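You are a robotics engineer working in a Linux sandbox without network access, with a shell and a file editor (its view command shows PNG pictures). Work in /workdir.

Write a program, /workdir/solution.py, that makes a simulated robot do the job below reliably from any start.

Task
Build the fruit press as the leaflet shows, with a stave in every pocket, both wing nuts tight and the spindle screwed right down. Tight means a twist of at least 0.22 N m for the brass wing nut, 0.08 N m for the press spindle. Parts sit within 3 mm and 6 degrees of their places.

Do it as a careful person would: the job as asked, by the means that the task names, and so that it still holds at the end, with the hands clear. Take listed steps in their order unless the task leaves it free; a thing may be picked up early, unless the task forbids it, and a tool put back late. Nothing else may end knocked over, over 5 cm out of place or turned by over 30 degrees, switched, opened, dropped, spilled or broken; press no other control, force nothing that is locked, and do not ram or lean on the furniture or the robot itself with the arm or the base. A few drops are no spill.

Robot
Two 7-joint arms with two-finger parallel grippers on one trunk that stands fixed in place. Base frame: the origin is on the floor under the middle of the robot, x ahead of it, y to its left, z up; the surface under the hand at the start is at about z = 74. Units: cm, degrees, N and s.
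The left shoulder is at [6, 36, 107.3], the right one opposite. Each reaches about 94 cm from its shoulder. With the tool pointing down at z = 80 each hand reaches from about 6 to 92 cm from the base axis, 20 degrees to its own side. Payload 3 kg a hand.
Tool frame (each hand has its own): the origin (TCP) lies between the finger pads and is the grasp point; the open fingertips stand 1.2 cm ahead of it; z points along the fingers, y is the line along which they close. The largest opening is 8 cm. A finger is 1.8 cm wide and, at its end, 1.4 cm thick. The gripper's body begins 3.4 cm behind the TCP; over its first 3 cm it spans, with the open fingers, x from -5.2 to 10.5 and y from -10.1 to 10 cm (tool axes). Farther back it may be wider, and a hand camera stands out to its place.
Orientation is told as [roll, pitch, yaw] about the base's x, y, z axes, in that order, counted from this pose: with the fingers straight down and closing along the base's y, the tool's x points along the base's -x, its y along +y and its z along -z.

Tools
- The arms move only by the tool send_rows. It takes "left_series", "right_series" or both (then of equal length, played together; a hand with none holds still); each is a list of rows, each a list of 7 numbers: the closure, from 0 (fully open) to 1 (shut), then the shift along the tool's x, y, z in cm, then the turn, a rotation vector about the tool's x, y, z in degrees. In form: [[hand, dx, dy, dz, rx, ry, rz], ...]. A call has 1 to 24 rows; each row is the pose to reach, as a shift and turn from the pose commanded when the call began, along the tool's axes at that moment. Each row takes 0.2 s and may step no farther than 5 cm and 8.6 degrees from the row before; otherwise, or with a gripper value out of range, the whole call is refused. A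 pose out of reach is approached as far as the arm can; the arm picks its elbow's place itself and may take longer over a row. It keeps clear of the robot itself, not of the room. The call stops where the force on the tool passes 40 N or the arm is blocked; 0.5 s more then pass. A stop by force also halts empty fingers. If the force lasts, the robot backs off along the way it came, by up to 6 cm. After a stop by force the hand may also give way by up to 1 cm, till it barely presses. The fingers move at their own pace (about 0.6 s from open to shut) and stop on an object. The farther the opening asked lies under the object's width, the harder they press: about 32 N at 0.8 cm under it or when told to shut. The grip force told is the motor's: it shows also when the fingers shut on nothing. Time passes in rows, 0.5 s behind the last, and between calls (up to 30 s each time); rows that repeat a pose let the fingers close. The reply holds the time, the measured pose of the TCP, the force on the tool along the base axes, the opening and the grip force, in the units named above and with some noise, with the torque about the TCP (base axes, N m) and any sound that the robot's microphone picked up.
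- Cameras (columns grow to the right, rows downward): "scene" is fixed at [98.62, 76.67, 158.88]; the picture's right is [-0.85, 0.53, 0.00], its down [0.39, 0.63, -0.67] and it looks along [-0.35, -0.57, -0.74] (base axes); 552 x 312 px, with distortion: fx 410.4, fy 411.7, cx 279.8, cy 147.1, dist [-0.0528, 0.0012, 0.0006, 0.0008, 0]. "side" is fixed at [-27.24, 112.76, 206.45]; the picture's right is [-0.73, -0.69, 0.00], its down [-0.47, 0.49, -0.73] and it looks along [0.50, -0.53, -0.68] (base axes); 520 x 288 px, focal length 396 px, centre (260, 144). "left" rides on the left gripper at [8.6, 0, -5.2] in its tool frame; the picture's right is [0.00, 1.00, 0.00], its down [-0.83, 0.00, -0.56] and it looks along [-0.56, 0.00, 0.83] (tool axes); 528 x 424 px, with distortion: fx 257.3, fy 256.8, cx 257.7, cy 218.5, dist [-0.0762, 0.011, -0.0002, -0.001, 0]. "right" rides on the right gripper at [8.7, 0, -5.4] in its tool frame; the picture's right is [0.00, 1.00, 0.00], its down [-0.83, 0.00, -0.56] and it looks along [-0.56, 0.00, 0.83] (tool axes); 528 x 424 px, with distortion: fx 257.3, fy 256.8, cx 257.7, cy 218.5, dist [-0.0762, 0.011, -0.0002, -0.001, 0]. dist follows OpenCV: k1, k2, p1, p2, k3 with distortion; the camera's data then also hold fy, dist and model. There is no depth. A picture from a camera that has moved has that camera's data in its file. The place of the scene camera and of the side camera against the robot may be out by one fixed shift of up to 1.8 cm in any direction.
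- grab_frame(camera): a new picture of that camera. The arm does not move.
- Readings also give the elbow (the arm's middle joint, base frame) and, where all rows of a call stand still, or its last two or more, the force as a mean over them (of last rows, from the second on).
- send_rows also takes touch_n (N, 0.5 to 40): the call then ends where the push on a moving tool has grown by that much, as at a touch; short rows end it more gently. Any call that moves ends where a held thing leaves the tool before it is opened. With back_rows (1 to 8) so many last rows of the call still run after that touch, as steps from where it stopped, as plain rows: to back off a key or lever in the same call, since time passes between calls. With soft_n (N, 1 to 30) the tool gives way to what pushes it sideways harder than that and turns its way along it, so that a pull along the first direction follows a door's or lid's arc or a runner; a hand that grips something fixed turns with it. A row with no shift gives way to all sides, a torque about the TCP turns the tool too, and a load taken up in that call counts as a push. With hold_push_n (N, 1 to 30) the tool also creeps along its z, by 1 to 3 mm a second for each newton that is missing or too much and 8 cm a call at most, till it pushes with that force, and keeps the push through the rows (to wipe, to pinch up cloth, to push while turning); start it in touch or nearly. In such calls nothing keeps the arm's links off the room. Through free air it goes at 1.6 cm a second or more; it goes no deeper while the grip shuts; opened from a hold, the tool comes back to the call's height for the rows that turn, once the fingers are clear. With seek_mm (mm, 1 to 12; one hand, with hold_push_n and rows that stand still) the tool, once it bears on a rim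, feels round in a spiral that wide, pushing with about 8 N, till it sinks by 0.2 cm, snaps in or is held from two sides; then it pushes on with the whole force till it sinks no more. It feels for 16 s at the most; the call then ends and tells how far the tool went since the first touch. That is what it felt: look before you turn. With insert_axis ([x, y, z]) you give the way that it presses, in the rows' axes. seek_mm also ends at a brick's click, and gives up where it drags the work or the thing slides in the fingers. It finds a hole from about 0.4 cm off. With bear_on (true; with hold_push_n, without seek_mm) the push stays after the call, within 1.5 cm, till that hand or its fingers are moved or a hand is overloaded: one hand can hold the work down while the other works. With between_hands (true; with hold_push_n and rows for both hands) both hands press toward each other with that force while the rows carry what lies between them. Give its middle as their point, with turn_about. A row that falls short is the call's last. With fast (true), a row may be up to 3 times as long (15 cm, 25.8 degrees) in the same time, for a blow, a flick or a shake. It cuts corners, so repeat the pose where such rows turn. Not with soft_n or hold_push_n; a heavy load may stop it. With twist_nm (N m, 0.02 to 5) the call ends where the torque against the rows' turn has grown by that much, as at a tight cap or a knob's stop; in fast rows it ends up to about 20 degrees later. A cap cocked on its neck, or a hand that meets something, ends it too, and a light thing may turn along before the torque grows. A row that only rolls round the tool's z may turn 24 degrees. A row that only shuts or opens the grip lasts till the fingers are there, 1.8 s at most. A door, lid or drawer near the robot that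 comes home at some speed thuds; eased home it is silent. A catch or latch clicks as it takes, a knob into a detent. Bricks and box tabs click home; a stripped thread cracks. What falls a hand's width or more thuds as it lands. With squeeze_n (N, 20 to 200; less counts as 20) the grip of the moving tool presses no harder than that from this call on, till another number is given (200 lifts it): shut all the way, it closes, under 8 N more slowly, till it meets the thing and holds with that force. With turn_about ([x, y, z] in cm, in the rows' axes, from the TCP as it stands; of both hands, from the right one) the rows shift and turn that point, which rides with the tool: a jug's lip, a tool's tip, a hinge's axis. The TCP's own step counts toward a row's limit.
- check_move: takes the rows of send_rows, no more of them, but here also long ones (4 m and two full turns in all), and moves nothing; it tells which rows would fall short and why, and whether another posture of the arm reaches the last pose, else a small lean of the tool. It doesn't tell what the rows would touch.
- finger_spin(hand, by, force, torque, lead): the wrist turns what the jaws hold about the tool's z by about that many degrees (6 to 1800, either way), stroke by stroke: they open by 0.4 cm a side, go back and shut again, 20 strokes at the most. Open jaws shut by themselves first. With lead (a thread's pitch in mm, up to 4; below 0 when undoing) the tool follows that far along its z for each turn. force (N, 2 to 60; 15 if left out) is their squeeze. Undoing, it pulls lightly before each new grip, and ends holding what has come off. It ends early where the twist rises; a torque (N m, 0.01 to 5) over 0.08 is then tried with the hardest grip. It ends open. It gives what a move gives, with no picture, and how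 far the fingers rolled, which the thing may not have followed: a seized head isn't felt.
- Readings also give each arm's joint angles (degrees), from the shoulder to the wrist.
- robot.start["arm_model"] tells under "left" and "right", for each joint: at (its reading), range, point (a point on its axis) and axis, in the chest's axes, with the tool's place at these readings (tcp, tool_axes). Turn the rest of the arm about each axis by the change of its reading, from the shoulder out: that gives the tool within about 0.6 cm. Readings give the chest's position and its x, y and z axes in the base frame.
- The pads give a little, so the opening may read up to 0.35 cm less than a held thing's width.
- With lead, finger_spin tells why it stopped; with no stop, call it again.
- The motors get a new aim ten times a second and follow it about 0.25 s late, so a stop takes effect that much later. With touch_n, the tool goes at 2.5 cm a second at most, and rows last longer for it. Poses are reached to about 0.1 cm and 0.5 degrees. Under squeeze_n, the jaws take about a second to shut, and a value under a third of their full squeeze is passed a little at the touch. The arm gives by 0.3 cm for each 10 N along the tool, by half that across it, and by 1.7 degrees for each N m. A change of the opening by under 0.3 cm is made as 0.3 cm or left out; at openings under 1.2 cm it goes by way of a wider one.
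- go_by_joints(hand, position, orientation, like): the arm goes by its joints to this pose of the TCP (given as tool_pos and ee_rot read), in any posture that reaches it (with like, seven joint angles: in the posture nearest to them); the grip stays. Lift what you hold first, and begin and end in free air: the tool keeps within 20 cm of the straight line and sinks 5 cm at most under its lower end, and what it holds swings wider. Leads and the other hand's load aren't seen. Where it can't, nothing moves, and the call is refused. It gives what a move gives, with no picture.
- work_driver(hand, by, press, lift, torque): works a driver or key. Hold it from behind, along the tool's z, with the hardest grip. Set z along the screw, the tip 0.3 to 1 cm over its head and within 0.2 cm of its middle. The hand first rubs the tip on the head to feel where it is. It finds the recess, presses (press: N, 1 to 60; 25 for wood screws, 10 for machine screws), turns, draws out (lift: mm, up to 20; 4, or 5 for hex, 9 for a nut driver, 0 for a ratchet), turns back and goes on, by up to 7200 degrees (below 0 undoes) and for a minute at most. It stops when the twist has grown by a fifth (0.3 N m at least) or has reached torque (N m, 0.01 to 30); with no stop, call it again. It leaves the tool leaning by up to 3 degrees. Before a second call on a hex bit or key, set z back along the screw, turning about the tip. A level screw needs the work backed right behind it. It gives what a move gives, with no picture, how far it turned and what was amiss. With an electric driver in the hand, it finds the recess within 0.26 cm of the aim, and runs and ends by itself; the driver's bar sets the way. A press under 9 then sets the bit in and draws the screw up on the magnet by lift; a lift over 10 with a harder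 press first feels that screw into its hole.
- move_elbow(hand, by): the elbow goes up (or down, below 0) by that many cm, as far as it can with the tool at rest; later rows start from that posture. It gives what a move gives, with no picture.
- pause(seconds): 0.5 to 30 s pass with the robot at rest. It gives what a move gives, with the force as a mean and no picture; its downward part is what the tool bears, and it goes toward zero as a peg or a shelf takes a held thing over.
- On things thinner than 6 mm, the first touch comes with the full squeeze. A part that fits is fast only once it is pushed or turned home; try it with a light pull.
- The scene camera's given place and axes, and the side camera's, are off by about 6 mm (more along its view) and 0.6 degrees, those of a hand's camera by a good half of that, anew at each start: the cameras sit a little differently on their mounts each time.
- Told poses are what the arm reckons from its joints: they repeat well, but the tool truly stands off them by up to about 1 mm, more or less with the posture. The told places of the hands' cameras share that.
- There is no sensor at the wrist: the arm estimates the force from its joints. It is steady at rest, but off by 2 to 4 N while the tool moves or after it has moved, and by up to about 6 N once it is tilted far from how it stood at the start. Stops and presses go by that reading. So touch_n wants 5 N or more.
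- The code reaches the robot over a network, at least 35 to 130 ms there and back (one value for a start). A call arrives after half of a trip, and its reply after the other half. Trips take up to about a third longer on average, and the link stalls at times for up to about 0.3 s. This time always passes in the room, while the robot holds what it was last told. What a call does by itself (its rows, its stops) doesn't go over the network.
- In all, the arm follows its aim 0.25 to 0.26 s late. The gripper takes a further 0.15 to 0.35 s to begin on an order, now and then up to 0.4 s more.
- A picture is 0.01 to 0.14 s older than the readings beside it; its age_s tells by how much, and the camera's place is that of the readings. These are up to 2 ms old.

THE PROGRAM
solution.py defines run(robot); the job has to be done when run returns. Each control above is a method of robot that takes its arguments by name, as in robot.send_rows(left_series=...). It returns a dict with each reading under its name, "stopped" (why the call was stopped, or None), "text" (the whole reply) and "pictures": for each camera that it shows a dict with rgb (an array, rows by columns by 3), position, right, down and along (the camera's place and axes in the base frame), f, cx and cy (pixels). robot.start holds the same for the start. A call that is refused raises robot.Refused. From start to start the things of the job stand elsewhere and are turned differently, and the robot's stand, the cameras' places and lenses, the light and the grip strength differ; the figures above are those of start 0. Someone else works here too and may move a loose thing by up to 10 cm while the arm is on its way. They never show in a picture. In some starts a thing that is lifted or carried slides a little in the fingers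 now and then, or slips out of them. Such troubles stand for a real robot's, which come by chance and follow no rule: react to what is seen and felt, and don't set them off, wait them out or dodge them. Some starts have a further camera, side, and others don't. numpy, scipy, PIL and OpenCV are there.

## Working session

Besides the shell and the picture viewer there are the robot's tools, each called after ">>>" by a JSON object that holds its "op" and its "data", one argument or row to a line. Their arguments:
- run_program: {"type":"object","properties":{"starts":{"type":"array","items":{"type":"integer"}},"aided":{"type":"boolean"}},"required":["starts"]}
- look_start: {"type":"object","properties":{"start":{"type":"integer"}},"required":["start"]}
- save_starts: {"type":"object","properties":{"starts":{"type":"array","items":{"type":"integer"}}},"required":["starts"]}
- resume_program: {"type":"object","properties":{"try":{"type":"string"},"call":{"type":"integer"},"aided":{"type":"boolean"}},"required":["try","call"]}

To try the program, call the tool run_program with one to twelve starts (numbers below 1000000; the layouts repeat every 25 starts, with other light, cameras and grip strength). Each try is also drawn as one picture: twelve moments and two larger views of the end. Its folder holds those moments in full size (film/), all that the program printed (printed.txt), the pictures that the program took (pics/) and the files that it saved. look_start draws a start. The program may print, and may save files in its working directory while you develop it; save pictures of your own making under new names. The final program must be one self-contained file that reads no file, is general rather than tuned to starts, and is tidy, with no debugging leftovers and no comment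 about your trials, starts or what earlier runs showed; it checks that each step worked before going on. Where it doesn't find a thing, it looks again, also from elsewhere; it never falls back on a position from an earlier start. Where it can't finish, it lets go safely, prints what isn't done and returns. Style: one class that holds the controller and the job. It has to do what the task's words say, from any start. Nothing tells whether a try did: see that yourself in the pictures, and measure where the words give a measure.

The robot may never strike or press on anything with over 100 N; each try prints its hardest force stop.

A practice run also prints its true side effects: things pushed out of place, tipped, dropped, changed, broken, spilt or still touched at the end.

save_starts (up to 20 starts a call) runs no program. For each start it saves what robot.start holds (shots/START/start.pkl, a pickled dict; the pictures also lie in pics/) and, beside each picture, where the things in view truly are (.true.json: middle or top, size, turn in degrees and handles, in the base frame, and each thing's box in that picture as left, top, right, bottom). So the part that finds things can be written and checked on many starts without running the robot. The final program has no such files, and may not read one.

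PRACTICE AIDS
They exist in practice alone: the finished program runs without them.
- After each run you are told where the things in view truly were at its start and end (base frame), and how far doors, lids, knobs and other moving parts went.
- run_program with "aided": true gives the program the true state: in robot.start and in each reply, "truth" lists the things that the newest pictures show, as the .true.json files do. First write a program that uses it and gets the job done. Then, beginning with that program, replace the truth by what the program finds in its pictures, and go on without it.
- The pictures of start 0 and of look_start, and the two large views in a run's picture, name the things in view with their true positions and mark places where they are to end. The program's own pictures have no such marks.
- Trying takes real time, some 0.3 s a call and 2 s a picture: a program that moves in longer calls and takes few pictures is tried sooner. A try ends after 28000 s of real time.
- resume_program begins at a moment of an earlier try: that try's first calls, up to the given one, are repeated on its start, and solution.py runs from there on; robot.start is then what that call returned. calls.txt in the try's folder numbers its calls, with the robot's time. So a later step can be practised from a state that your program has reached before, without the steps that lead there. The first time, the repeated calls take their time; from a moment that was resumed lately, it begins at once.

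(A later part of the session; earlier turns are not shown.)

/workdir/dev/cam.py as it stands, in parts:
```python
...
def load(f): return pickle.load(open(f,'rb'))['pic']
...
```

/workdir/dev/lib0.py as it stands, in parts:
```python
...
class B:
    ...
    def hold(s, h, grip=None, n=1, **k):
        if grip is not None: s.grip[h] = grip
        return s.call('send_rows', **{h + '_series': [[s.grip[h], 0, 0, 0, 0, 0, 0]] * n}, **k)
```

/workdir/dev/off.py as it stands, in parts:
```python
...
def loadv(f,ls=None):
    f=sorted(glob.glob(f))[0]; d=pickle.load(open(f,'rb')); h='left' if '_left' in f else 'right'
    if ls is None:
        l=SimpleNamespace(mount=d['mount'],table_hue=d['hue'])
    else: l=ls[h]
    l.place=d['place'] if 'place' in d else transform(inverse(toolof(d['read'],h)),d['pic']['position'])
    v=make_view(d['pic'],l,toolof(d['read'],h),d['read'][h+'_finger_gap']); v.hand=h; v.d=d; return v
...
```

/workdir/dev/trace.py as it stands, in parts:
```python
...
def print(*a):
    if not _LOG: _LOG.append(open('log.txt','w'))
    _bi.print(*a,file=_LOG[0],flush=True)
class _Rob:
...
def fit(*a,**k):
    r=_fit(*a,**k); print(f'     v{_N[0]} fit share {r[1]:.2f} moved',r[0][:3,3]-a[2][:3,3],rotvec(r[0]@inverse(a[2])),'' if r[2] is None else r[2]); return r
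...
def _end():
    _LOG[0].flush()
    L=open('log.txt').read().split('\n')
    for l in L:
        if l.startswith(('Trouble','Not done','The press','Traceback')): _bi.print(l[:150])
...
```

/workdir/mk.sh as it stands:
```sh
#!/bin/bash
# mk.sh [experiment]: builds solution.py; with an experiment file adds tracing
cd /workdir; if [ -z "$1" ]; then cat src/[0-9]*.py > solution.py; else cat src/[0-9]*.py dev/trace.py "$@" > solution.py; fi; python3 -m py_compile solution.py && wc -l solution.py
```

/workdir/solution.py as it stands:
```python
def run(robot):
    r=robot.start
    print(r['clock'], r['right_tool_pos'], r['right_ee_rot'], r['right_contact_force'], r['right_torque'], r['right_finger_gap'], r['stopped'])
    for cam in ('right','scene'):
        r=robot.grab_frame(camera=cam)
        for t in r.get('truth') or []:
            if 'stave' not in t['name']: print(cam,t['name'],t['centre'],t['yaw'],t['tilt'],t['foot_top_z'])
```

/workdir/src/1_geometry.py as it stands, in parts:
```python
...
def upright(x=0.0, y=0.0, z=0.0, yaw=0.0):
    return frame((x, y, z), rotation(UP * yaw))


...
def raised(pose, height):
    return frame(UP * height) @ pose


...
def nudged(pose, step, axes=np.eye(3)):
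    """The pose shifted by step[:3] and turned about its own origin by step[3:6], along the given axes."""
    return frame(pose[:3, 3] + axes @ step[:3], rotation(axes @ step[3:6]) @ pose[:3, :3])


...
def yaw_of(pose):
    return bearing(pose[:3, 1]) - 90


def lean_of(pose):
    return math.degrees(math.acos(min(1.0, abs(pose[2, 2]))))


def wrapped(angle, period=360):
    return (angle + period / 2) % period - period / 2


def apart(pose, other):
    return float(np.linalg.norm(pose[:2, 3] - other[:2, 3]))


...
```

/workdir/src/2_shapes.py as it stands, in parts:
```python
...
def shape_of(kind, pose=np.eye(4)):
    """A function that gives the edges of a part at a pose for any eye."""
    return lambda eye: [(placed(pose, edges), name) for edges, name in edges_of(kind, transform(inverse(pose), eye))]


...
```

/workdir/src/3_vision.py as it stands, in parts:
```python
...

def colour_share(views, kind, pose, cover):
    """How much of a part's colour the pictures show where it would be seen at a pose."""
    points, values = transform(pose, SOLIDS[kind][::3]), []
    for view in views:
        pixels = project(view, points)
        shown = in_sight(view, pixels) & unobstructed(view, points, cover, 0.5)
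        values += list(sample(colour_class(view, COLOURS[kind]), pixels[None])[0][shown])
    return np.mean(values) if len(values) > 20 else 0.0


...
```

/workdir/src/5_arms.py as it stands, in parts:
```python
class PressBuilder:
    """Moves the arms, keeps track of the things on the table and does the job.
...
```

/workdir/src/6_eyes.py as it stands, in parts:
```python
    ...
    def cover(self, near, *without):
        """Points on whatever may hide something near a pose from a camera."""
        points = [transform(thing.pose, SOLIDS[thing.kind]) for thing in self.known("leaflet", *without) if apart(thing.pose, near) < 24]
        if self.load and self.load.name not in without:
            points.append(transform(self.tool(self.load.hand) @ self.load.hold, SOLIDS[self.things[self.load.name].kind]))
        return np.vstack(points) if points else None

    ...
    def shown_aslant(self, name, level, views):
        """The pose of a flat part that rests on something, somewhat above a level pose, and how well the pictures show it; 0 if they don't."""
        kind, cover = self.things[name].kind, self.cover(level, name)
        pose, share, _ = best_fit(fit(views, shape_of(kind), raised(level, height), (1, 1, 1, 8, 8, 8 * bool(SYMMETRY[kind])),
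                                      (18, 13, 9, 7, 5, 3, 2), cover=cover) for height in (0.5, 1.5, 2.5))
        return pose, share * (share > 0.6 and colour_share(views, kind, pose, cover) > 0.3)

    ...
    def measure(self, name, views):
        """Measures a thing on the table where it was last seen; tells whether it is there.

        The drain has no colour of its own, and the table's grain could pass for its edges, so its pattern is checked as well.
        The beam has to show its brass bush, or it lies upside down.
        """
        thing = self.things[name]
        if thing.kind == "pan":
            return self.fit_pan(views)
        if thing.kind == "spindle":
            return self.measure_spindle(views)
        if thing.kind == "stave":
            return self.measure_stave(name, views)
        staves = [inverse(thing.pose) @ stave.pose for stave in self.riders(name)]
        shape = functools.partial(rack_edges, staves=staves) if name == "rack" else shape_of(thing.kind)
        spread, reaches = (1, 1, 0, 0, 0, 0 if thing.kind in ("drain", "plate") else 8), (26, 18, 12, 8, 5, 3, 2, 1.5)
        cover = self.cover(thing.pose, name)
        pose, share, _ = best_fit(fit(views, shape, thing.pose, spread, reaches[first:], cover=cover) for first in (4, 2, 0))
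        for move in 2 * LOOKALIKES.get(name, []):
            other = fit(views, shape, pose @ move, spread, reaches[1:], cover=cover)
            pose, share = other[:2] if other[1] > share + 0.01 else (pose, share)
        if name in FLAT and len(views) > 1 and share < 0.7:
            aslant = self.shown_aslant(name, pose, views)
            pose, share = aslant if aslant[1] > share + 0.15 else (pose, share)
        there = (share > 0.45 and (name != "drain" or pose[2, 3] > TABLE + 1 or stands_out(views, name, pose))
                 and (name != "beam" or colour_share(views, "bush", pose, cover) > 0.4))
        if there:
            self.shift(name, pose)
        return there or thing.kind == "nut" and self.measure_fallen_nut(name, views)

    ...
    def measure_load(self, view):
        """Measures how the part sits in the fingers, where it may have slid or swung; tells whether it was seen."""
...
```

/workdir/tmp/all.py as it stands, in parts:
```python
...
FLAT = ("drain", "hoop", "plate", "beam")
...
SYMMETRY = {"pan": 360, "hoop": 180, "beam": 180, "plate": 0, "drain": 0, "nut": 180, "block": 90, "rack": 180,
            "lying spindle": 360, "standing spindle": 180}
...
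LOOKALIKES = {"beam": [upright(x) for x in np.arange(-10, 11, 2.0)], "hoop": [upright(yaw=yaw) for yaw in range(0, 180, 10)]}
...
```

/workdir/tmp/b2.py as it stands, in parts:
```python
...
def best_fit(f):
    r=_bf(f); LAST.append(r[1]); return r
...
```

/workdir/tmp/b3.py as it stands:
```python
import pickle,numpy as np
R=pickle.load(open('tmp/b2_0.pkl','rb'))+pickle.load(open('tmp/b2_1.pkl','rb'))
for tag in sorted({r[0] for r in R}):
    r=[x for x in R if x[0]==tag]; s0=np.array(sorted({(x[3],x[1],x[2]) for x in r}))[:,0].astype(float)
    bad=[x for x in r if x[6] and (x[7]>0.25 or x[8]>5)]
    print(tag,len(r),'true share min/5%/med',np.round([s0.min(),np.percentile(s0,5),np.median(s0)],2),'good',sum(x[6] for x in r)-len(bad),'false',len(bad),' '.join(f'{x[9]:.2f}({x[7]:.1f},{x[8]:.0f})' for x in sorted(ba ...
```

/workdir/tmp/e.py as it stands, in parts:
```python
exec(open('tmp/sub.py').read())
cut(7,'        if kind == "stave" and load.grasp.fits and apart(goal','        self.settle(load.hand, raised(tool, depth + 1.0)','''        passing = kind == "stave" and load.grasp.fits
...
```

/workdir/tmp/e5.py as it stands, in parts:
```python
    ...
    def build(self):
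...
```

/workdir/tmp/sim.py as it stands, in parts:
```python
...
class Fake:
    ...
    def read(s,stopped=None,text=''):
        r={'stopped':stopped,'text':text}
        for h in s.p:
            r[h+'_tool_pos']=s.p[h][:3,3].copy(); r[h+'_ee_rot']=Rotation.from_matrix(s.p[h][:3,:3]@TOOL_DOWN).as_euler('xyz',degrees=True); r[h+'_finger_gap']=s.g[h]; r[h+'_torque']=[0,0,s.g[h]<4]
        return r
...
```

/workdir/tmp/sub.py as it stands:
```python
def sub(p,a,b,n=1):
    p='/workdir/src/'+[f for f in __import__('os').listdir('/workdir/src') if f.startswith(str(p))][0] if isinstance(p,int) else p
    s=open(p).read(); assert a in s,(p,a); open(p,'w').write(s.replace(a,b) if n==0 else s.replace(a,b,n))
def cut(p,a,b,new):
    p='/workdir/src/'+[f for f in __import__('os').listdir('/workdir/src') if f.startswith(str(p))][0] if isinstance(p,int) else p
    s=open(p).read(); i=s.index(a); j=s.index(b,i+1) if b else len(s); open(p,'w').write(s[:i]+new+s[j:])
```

```bash
cd /workdir && python3 - <<'E'
exec(open('tmp/sub.py').read())
sub(6,'''        for move in 2 * LOOKALIKES.get(name, []):
            other = fit(views, shape, pose @ move, spread, reaches[1:], cover=cover)
            pose, share = other[:2] if other[1] > share + 0.01 else (pose, share)
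''','''        while name in LOOKALIKES:
            other = best_fit(fit(views, shape, pose @ move, spread, reaches[1:], cover=cover) for move in LOOKALIKES[name])
            if other[1] < max(share + 0.01, 0.2):
                break
            pose, share, _ = other
''')
E
./mk.sh; time (timeout 560 python3 tmp/b2.py 0 beam hoop > tmp/d1.txt 2>&1 & sleep 1; timeout 560 python3 tmp/b2.py 1 beam hoop > tmp/d2.txt 2>&1; wait); cat tmp/d1.txt tmp/d2.txt | tail -5; python3 tmp/b3.py
```

```text
1974 solution.py
beam 224 true share min/5%/med [0.91 0.93 0.97] good 113 false 0 
hoop 216 true share min/5%/med [0.6  0.63 0.71] good 130 false 0 
real	3m5.320s
user	5m49.625s
sys	0m0.775s
```

```bash
cd /workdir && python3 - <<'E'
exec(open('tmp/sub.py').read())
sub(3,'''def colour_share(views''','''def fit_lookalikes(views, kind, found, spread, cover):
    """Improves on a part's fit by trying the poses that look much like it."""
    while kind in LOOKALIKES:
        other = best_fit(fit(views, shape_of(kind), found[0] @ move, spread, (18, 12, 8, 5, 3, 2, 1.5), cover=cover) for move in LOOKALIKES[kind])
        if other[1] < max(found[1] + 0.01, 0.2):
            break
        found = other
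    return found


def colour_share(views''')
cut(6,'''        spread, reaches = (1, 1, 0, 0, 0, 0 if''','''        if name in FLAT and len(views) > 1''','''        spread, cover = (1, 1, 0, 0, 0, 0 if thing.kind in ("drain", "plate") else 8), self.cover(thing.pose, name)
        found = best_fit(fit(views, shape, thing.pose, spread, (26, 18, 12, 8, 5, 3, 2, 1.5)[first:], cover=cover) for first in (4, 2, 0))
        pose, share, _ = fit_lookalikes(views, thing.kind, found, spread, cover)
''')
sub(6,'''        pose, share, _ = best_fit(fit(views, shape_of(kind), raised(level, height), (1, 1, 1, 8, 8, 8 * bool(SYMMETRY[kind])),
                                      (18, 13, 9, 7, 5, 3, 2), cover=cover) for height in (0.5, 1.5, 2.5))
''','''        spread = (1, 1, 1, 8, 8, 8 * bool(SYMMETRY[kind]))
        found = best_fit(fit(views, shape_of(kind), raised(level, height), spread, (18, 13, 9, 7, 5, 3, 2), cover=cover) for height in (0.5, 1.5, 2.5))
        pose, share, _ = fit_lookalikes(views, kind, found, spread, cover)
''')
E
grep -n "def measure(" -A26 src/6_eyes.py; cat dev/x19.py; cat > tmp/b4.py <<'E'
exec(open('dev/off.py').read())
import re,copy
for run in sorted(glob.glob('runs/06[67]_start*'))[int(sys.argv[1])::2]:
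    st=pickle.load(open(run+'/state_prepare_pan.pkl','rb')); b=PressBuilder.__new__(PressBuilder); b.__dict__.update(st); b.load=None
    s2=pickle.load(open(run+'/state_survey.pkl','rb')); out=run[-3:]
    for name in('beam','hoop'):
        p0=b.things[name].pose.copy(); b.things[name].pose=s2['things'][name].pose
        t=time.time(); ok=b.measure(name,b.first_views); p=b.things[name].pose
        out+=f' {name} {ok} d {apart(p,p0):.2f} yaw {wrapped(yaw_of(p)-yaw_of(p0),180):.1f} lean {lean_of(p):.0f} t {time.time()-t:.1f}'
        if name=='beam': out+=f' bush {colour_share(b.first_views,"bush",p,b.cover(p,name)):.2f}'
    print(out,flush=True)
E
(timeout 500 python3 tmp/b4.py 0 > tmp/d1.txt 2>&1 & sleep 1; timeout 500 python3 tmp/b4.py 1 > tmp/d2.txt 2>&1; wait); cat tmp/d1.txt tmp/d2.txt
```

```text
242:    def measure(self, name, views):
243-        """Measures a thing on the table where it was last seen; tells whether it is there.
244-
245-        The drain has no colour of its own, and the table's grain could pass for its edges, so its pattern is checked as well.
246-        The beam has to show its brass bush, or it lies upside down.
247-        """
248-        thing = self.things[name]
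249-        if thing.kind == "pan":
250-            return self.fit_pan(views)
251-        if thing.kind == "spindle":
252-            return self.measure_spindle(views)
253-        if thing.kind == "stave":
254-            return self.measure_stave(name, views)
255-        staves = [inverse(thing.pose) @ stave.pose for stave in self.riders(name)]
256-        shape = functools.partial(rack_edges, staves=staves) if name == "rack" else shape_of(thing.kind)
257-        spread, cover = (1, 1, 0, 0, 0, 0 if thing.kind in ("drain", "plate") else 8), self.cover(thing.pose, name)
258-        found = best_fit(fit(views, shape, thing.pose, spread, (26, 18, 12, 8, 5, 3, 2, 1.5)[first:], cover=cover) for first in (4, 2, 0))
259-        pose, share, _ = fit_lookalikes(views, thing.kind, found, spread, cover)
260-        if name in FLAT and len(views) > 1 and share < 0.7:
261-            aslant = self.shown_aslant(name, pose, views)
262-            pose, share = aslant if aslant[1] > share + 0.15 else (pose, share)
263-        there = (share > 0.45 and (name != "drain" or pose[2, 3] > TABLE + 1 or stands_out(views, name, pose))
264-                 and (name != "beam" or colour_share(views, "bush", pose, cover) > 0.4))
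265-        if there:
266-            self.shift(name, pose)
267-        return there or thing.kind == "nut" and self.measure_fallen_nut(name, views)
268-
def _hoop(b,tag):
    T={t['name']:t for t in b.robot.grab_frame(camera='scene').get('truth') or []}
    h=[t for n,t in T.items() if 'hoop' in n]; p=[t for n,t in T.items() if 'pan' in n]
    if h and p:
        c=np.array(p[0]['centre'])[:2]-1.2*heading(p[0]['yaw']-90)[:2]
        _bi.print('HOOP',tag,'off',round(float(np.linalg.norm(np.array(h[0]['centre'])[:2]-c)),2),'z',h[0]['centre'][2],'tilt',h[0]['tilt'])
def run(robot):
    try:
        b=PressBuilder(_Rob(robot)); b.build(); _hoop(b,'built')
        print('=== KNOCK')
        if b.fitted('spindle'):
            seat=b.things['hoop'].pose; b.fetch('hoop',[seat],fitting_grasps('hoop')); h=b.load.hand; out=unit((b.tool(h)-seat)[:3,3]*(1,1,0))*(1 if int(b.reading['clock']*10)%3 else -1)
            tipped=nudged(seat,np.r_[0,0,0.8,7.5*np.cross(UP,out)])
            for g in (tipped,frame(1.3*out)@tipped): print('knock',b.move(h,g@inverse(b.load.hold),0.15,free=False,touch_n=15))
            b.let_go(); b.note('hoop','hoop',seat,'pan'); b.withdraw(); _hoop(b,'knocked')
            r=b.attempt(b.check_hoop); b.withdraw(); _hoop(b,f'after {r}')
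    except Exception: print(_tb.format_exc())
    _end()
Traceback (most recent call last):
  File "/workdir/tmp/b4.py", line 4, in <module>
    st=pickle.load(open(run+'/state_prepare_pan.pkl','rb')); b=PressBuilder.__new__(PressBuilder); b.__dict__.update(st); b.load=None
                   ~~~~^^^^^^^^^^^^^^^^^^^^^^^^^^^^^^^^^^^
FileNotFoundError: [Errno 2] No such file or directory: 'runs/066_start169/state_prepare_pan.pkl'
Traceback (most recent call last):
  File "/workdir/tmp/b4.py", line 4, in <module>
    st=pickle.load(open(run+'/state_prepare_pan.pkl','rb')); b=PressBuilder.__new__(PressBuilder); b.__dict__.update(st); b.load=None
                   ~~~~^^^^^^^^^^^^^^^^^^^^^^^^^^^^^^^^^^^
FileNotFoundError: [Errno 2] No such file or directory: 'runs/066_start170/state_prepare_pan.pkl'
```

```bash
cd /workdir && ls runs/066_start169 | grep -v "^v" | tr '\n' ' '; echo; ls runs/067_start181 | grep -v "^v" | head -12 | tr '\n' ' '; ls -la runs/067_start181/state_survey.pkl; du -sh runs; df -h . | tail -1; ls runs/*/state_prepare_pan.pkl | wc -l;  ls runs/*/v001*.pkl | wc -l
```

```text
calls.txt film.png log.txt printed.txt solution.py 
calls.txt film.png log.txt printed.txt solution.py 19G	runs
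/dev/vda        252G   21G   61G  26% /
50
293ls: cannot access 'runs/067_start181/state_survey.pkl': No such file or directory
```

```bash
cd /workdir && ls runs/*/state_prepare_pan.pkl | cut -d/ -f2 | tr '\n' ' ' | cut -c1-900; cat tmp/states.txt | head -3; cat > tmp/b4.py <<'E'
exec(open('dev/off.py').read())
import re,copy
for run in sorted(glob.glob('runs/06[67]_start*'))[int(sys.argv[1])::2]:
    L=open(run+'/log.txt').read(); n=int(re.search(r"===== fit_part \('drain',\) c \d+ t [\d.]+ v (\d+)",L).group(1))
    ref=loadv(f'{run}/v{n:03d}_*.pkl'); V=[loadv(f'{run}/v{k:03d}_*.pkl') for k in (1,2,3,4)]
    last={}
    for k in range(n,4,-1):
        f=glob.glob(f'{run}/v{k:03d}_*.pkl')[0]; h='left' if '_left' in f else 'right'
        if h not in last: last[h]=loadv(f).lens
    for v in V: v.lens.mount=last[v.hand].mount; v.lens.table_hue=last[v.hand].table_hue
    b=PressBuilder.__new__(PressBuilder); b.things=ref.d['things']; b.load=None; out=run[-3:]
    for name in('beam','hoop'):
        p0=b.things[name].pose.copy(); b.things[name].pose=nudged(p0,np.r_[0.5,-0.4,0,0,0,2])
        t=time.time(); ok=b.measure(name,V); p=b.things[name].pose
        out+=f' {name} {ok} d {apart(p,p0):.2f} yaw {wrapped(yaw_of(p)-yaw_of(p0),180):.1f} lean {lean_of(p):.0f} t {time.time()-t:.1f}'
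        if name=='beam': out+=f' bush {colour_share(V,"bush",p,b.cover(p,name)):.2f}'
    print(out,flush=True)
E
(timeout 500 python3 tmp/b4.py 0 > tmp/d1.txt 2>&1 & sleep 1; timeout 500 python3 tmp/b4.py 1 > tmp/d2.txt 2>&1; wait); cat tmp/d1.txt tmp/d2.txt
```

```text
032_start0 034_start1 034_start10 034_start11 034_start12 034_start2 034_start3 034_start4 034_start5 034_start6 034_start7 034_start8 034_start9 036_start13 036_start14 036_start15 036_start16 036_start17 036_start18 036_start19 036_start20 036_start21 036_start22 036_start23 036_start24 037_start1 037_start10 037_start11 037_start12 037_start18 037_start2 037_start3 037_start4 037_start5 037_start6 037_start7 037_start9 042_start25 042_start26 042_start27 042_start28 042_start29 042_start30 042_start31 042_start32 042_start33 042_start34 042_start35 042_start36 045_start56 
tmp/059_start125/s.pkl
tmp/061_start126/s.pkl
tmp/061_start127/s.pkl
169 beam True d 0.00 yaw 0.0 lean 0 t 1.1 bush 0.83 hoop True d 0.04 yaw -0.0 lean 0 t 1.7
171 beam True d 0.00 yaw -0.0 lean 0 t 1.0 bush 0.78 hoop True d 0.03 yaw 0.0 lean 0 t 1.8
173 beam True d 0.00 yaw 0.0 lean 0 t 1.1 bush 0.82 hoop True d 0.03 yaw -0.0 lean 0 t 1.8
175 beam True d 0.00 yaw 0.0 lean 0 t 1.1 bush 0.84 hoop True d 0.03 yaw -0.1 lean 0 t 1.8
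177 beam True d 0.00 yaw 0.0 lean 0 t 0.9 bush 0.86 hoop True d 0.02 yaw -0.0 lean 0 t 1.7
179 beam True d 0.00 yaw 0.0 lean 0 t 1.6 bush 0.84 hoop True d 0.02 yaw 0.2 lean 0 t 1.7
181 beam True d 0.00 yaw 0.0 lean 0 t 1.0 bush 0.82 hoop True d 0.02 yaw -0.3 lean 0 t 1.8
183 beam True d 0.03 yaw 0.0 lean 0 t 1.1 bush 0.72 hoop True d 0.03 yaw 0.1 lean 0 t 1.8
185 beam True d 0.00 yaw -0.0 lean 0 t 1.2 bush 0.85 hoop True d 0.03 yaw -0.2 lean 0 t 1.8
187 beam True d 0.01 yaw -0.0 lean 0 t 1.4 bush 0.78 hoop True d 0.02 yaw 0.0 lean 0 t 1.9
189 beam True d 0.01 yaw 0.2 lean 0 t 1.2 bush 0.83 hoop True d 0.05 yaw 0.2 lean 0 t 1.8
191 beam True d 0.00 yaw -0.0 lean 0 t 1.1 bush 0.82 hoop True d 0.02 yaw 0.0 lean 0 t 1.8
170 beam True d 0.00 yaw 0.1 lean 0 t 1.2 bush 0.83 hoop True d 0.04 yaw -0.1 lean 0 t 1.7
172 beam True d 0.00 yaw -0.0 lean 0 t 1.0 bush 0.84 hoop True d 0.04 yaw 0.0 lean 0 t 1.8
174 beam True d 0.00 yaw -0.0 lean 0 t 1.2 bush 0.85 hoop True d 0.01 yaw -0.0 lean 0 t 1.7
176 beam True d 0.01 yaw -0.0 lean 0 t 1.3 bush 0.86 hoop True d 0.03 yaw -0.4 lean 0 t 1.8
178 beam True d 0.00 yaw 0.0 lean 0 t 1.1 bush 0.85 hoop True d 0.03 yaw -0.1 lean 0 t 1.7
180 beam True d 0.00 yaw -0.0 lean 0 t 1.0 bush 0.86 hoop True d 0.04 yaw 0.0 lean 0 t 1.8
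182 beam True d 0.01 yaw -0.1 lean 0 t 1.3 bush 0.80 hoop True d 0.04 yaw -0.1 lean 0 t 1.9
184 beam True d 0.00 yaw 0.0 lean 0 t 1.9 bush 0.54 hoop True d 0.01 yaw 0.1 lean 0 t 1.9
186 beam True d 0.01 yaw -0.0 lean 0 t 1.2 bush 0.82 hoop True d 0.02 yaw 0.1 lean 0 t 1.8
188 beam True d 0.00 yaw 0.0 lean 0 t 1.0 bush 0.87 hoop True d 0.07 yaw 0.1 lean 0 t 1.7
190 beam True d 0.00 yaw 0.0 lean 0 t 1.1 bush 0.82 hoop True d 0.03 yaw 0.1 lean 0 t 1.9
192 beam True d 0.03 yaw 0.0 lean 0 t 1.3 bush 0.86 hoop True d 0.05 yaw 0.2 lean 0 t 1.8
```

```bash
cd /workdir && python3 - <<'E'
exec(open('tmp/sub.py').read())
sub(6,'colour_share(views, "bush", pose, cover) > 0.4','colour_share(views, "bush", pose, cover) > 0.2')
E
cat > tmp/b5.py <<'E'
exec(open('dev/off.py').read())
import re,copy
S=[]
_bf=best_fit
def best_fit(f):
    r=_bf(f); S.append(r[1]); return r
for run in sorted(glob.glob('runs/06[567]_start*'))[int(sys.argv[1])::2]:
    L=open(run+'/log.txt').read(); out=run[-3:]
    for name,moves in (('beam',[upright(d) for d in (-4,-2.2,-1.2,1.2,2.2,4)]),('hoop',[upright(7.6)@upright(yaw=y)@upright(-7.6) for y in (-8,8)])):
        m=re.search(r"===== fit_part \('%s',\) c \d+ t [\d.]+ v (\d+)"%name,L)
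        if not m: continue
        for n in range(int(m.group(1))+1,int(m.group(1))+8):
            v=loadv(f'{run}/v{n:03d}_*.pkl')
            if v.d['load'] is not None and v.d['load'].name==name: break
        else: continue
        b=PressBuilder.__new__(PressBuilder); b.things=v.d['things']; b.load=v.d['load']
        b.measure_load(v); h0=b.load.hold.copy(); out+=f' {name} {max(S[-2:]):.2f} |'
        for mv in moves:
            b.load.hold=h0@mv; ok=b.measure_load(v); e=np.linalg.norm((b.load.hold-h0)[:3,3])
            out+=' ok' if e<0.15 else f' {max(S[-2:]):.2f}'
    print(out,flush=True)
E
(timeout 500 python3 tmp/b5.py 0 > tmp/d1.txt 2>&1 & sleep 1; timeout 500 python3 tmp/b5.py 1 > tmp/d2.txt 2>&1; wait); cat tmp/d1.txt tmp/d2.txt
```

```text
150 beam 0.97 | 0.30 0.52 0.57 0.83 0.70 0.61 hoop 0.93 | 0.41 0.39
160 beam 0.92 | 0.51 0.76 0.75 0.83 0.70 0.66 hoop 0.97 | 0.68 0.28
162 beam 0.94 | 0.52 0.63 ok 0.87 0.70 0.63 hoop 1.00 | 0.46 0.40
164 beam 0.87 | 0.35 0.53 0.68 ok 0.71 0.49 hoop 0.94 | ok ok
166 beam 0.89 | 0.37 0.57 0.57 0.82 0.71 0.57 hoop 0.98 | 0.87 0.89
168 beam 0.91 | 0.40 0.51 0.63 0.54 0.46 0.49 hoop 1.00 | ok ok
169 beam 0.91 | 0.40 0.67 0.65 0.78 ok 0.43 hoop 1.00 | 0.26 0.27
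171 beam 0.94 | 0.37 0.61 0.62 ok ok 0.36 hoop 0.99 | ok 0.35
173 beam 0.98 | 0.37 0.57 0.64 ok 0.74 0.56 hoop 0.92 | ok ok
175 beam 0.92 | 0.44 0.54 ok 0.85 ok ok hoop 0.88 | ok 0.29
177 beam 0.95 | 0.62 0.72 0.84 0.66 0.65 0.36 hoop 1.00 | 0.77 0.34
179 beam 0.90 | 0.58 0.65 0.68 0.70 0.69 0.65 hoop 0.87 | 0.37 0.35
181 beam 0.94 | 0.57 0.69 ok 0.68 0.60 0.32 hoop 0.98 | 0.88 0.37
183 beam 0.87 | 0.48 0.72 0.76 0.67 0.58 0.40 hoop 0.97 | 0.80 0.61
185 beam 0.92 | 0.36 0.53 0.58 ok 0.74 0.49 hoop 0.78 | ok ok
187 beam 0.91 | 0.40 0.67 ok ok 0.75 ok hoop 1.00 | 0.71 0.67
189 beam 0.91 | 0.42 0.62 0.64 ok ok 0.48 hoop 0.91 | 0.65 ok
191 beam 0.82 | 0.30 0.50 0.52 0.70 0.61 0.49 hoop 0.98 | ok ok
156 beam 0.95 | 0.43 0.70 ok 0.64 0.47 0.33 hoop 0.93 | ok ok
161 beam 0.91 | 0.50 0.69 0.78 0.63 0.60 0.50 hoop 0.98 | 0.38 ok
163 beam 0.95 | 0.55 0.65 ok 0.72 0.77 0.53 hoop 0.97 | 0.37 0.39
165 beam 0.94 | 0.34 0.55 0.57 ok ok 0.50 hoop 0.94 | ok 0.46
167 beam 0.91 | 0.38 0.59 0.71 ok 0.69 0.46 hoop 0.89 | 0.83 0.27
169
170 beam 0.77 | 0.32 0.48 0.50 0.63 0.55 0.49 hoop 0.88 | 0.38 0.44
172 beam 0.87 | 0.49 0.70 ok 0.61 0.48 0.36 hoop 0.96 | 0.71 0.36
174 beam 0.95 | 0.62 0.72 ok 0.53 0.57 0.35 hoop 0.94 | ok 0.62
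176 beam 0.90 | 0.64 0.65 0.70 0.69 0.82 0.58 hoop 1.00 | 0.45 0.49
178 beam 0.92 | 0.48 0.61 ok 0.70 0.66 0.51 hoop 0.98 | ok 0.68
180 beam 0.93 | 0.36 0.61 0.66 ok 0.71 0.51 hoop 0.97 | ok 0.36
182 beam 0.91 | 0.62 0.79 0.78 0.77 0.67 0.57 hoop 0.94 | 0.32 0.28
184 beam 0.87 | 0.48 0.67 0.72 0.74 0.56 0.47 hoop 0.97 | ok ok
186 beam 0.91 | 0.39 0.65 0.71 0.76 0.67 0.55 hoop 0.96 | ok ok
188 beam 0.93 | 0.39 0.54 ok 0.65 0.65 0.49 hoop 1.00 | ok 0.43
190 beam 0.90 | 0.43 0.69 0.71 ok 0.66 0.52 hoop 1.00 | 0.68 0.83
192 beam 0.88 | 0.39 0.62 0.61 ok 0.67 0.54 hoop 0.85 | 0.34 0.79
```

```bash
cd /workdir && cat > dev/x20.py <<'E'
_ins=PressBuilder.insert
def _insert(s,goal,depth,force):
    if s.load.name=='beam' and not getattr(s,'_done',0):
        s._done=1; k=int(s.things['pan'].pose[0,3]*100)%6
        if k<2:
            _bi.print('INJECT beam',k); _ins(s,goal@upright(3.2*(1 if k else -1)),depth,force); return True
    return _ins(s,goal,depth,force)
PressBuilder.insert=_insert
def run(robot):
    try: PressBuilder(_Rob(robot)).build()
    except Exception: print(_tb.format_exc())
    _end()
E
rm -rf runs/03*/v*.pkl runs/04*/v*.pkl; cp -r src tmp/src_072; ./mk.sh dev/x20.py
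```

```text
2078 solution.py
```

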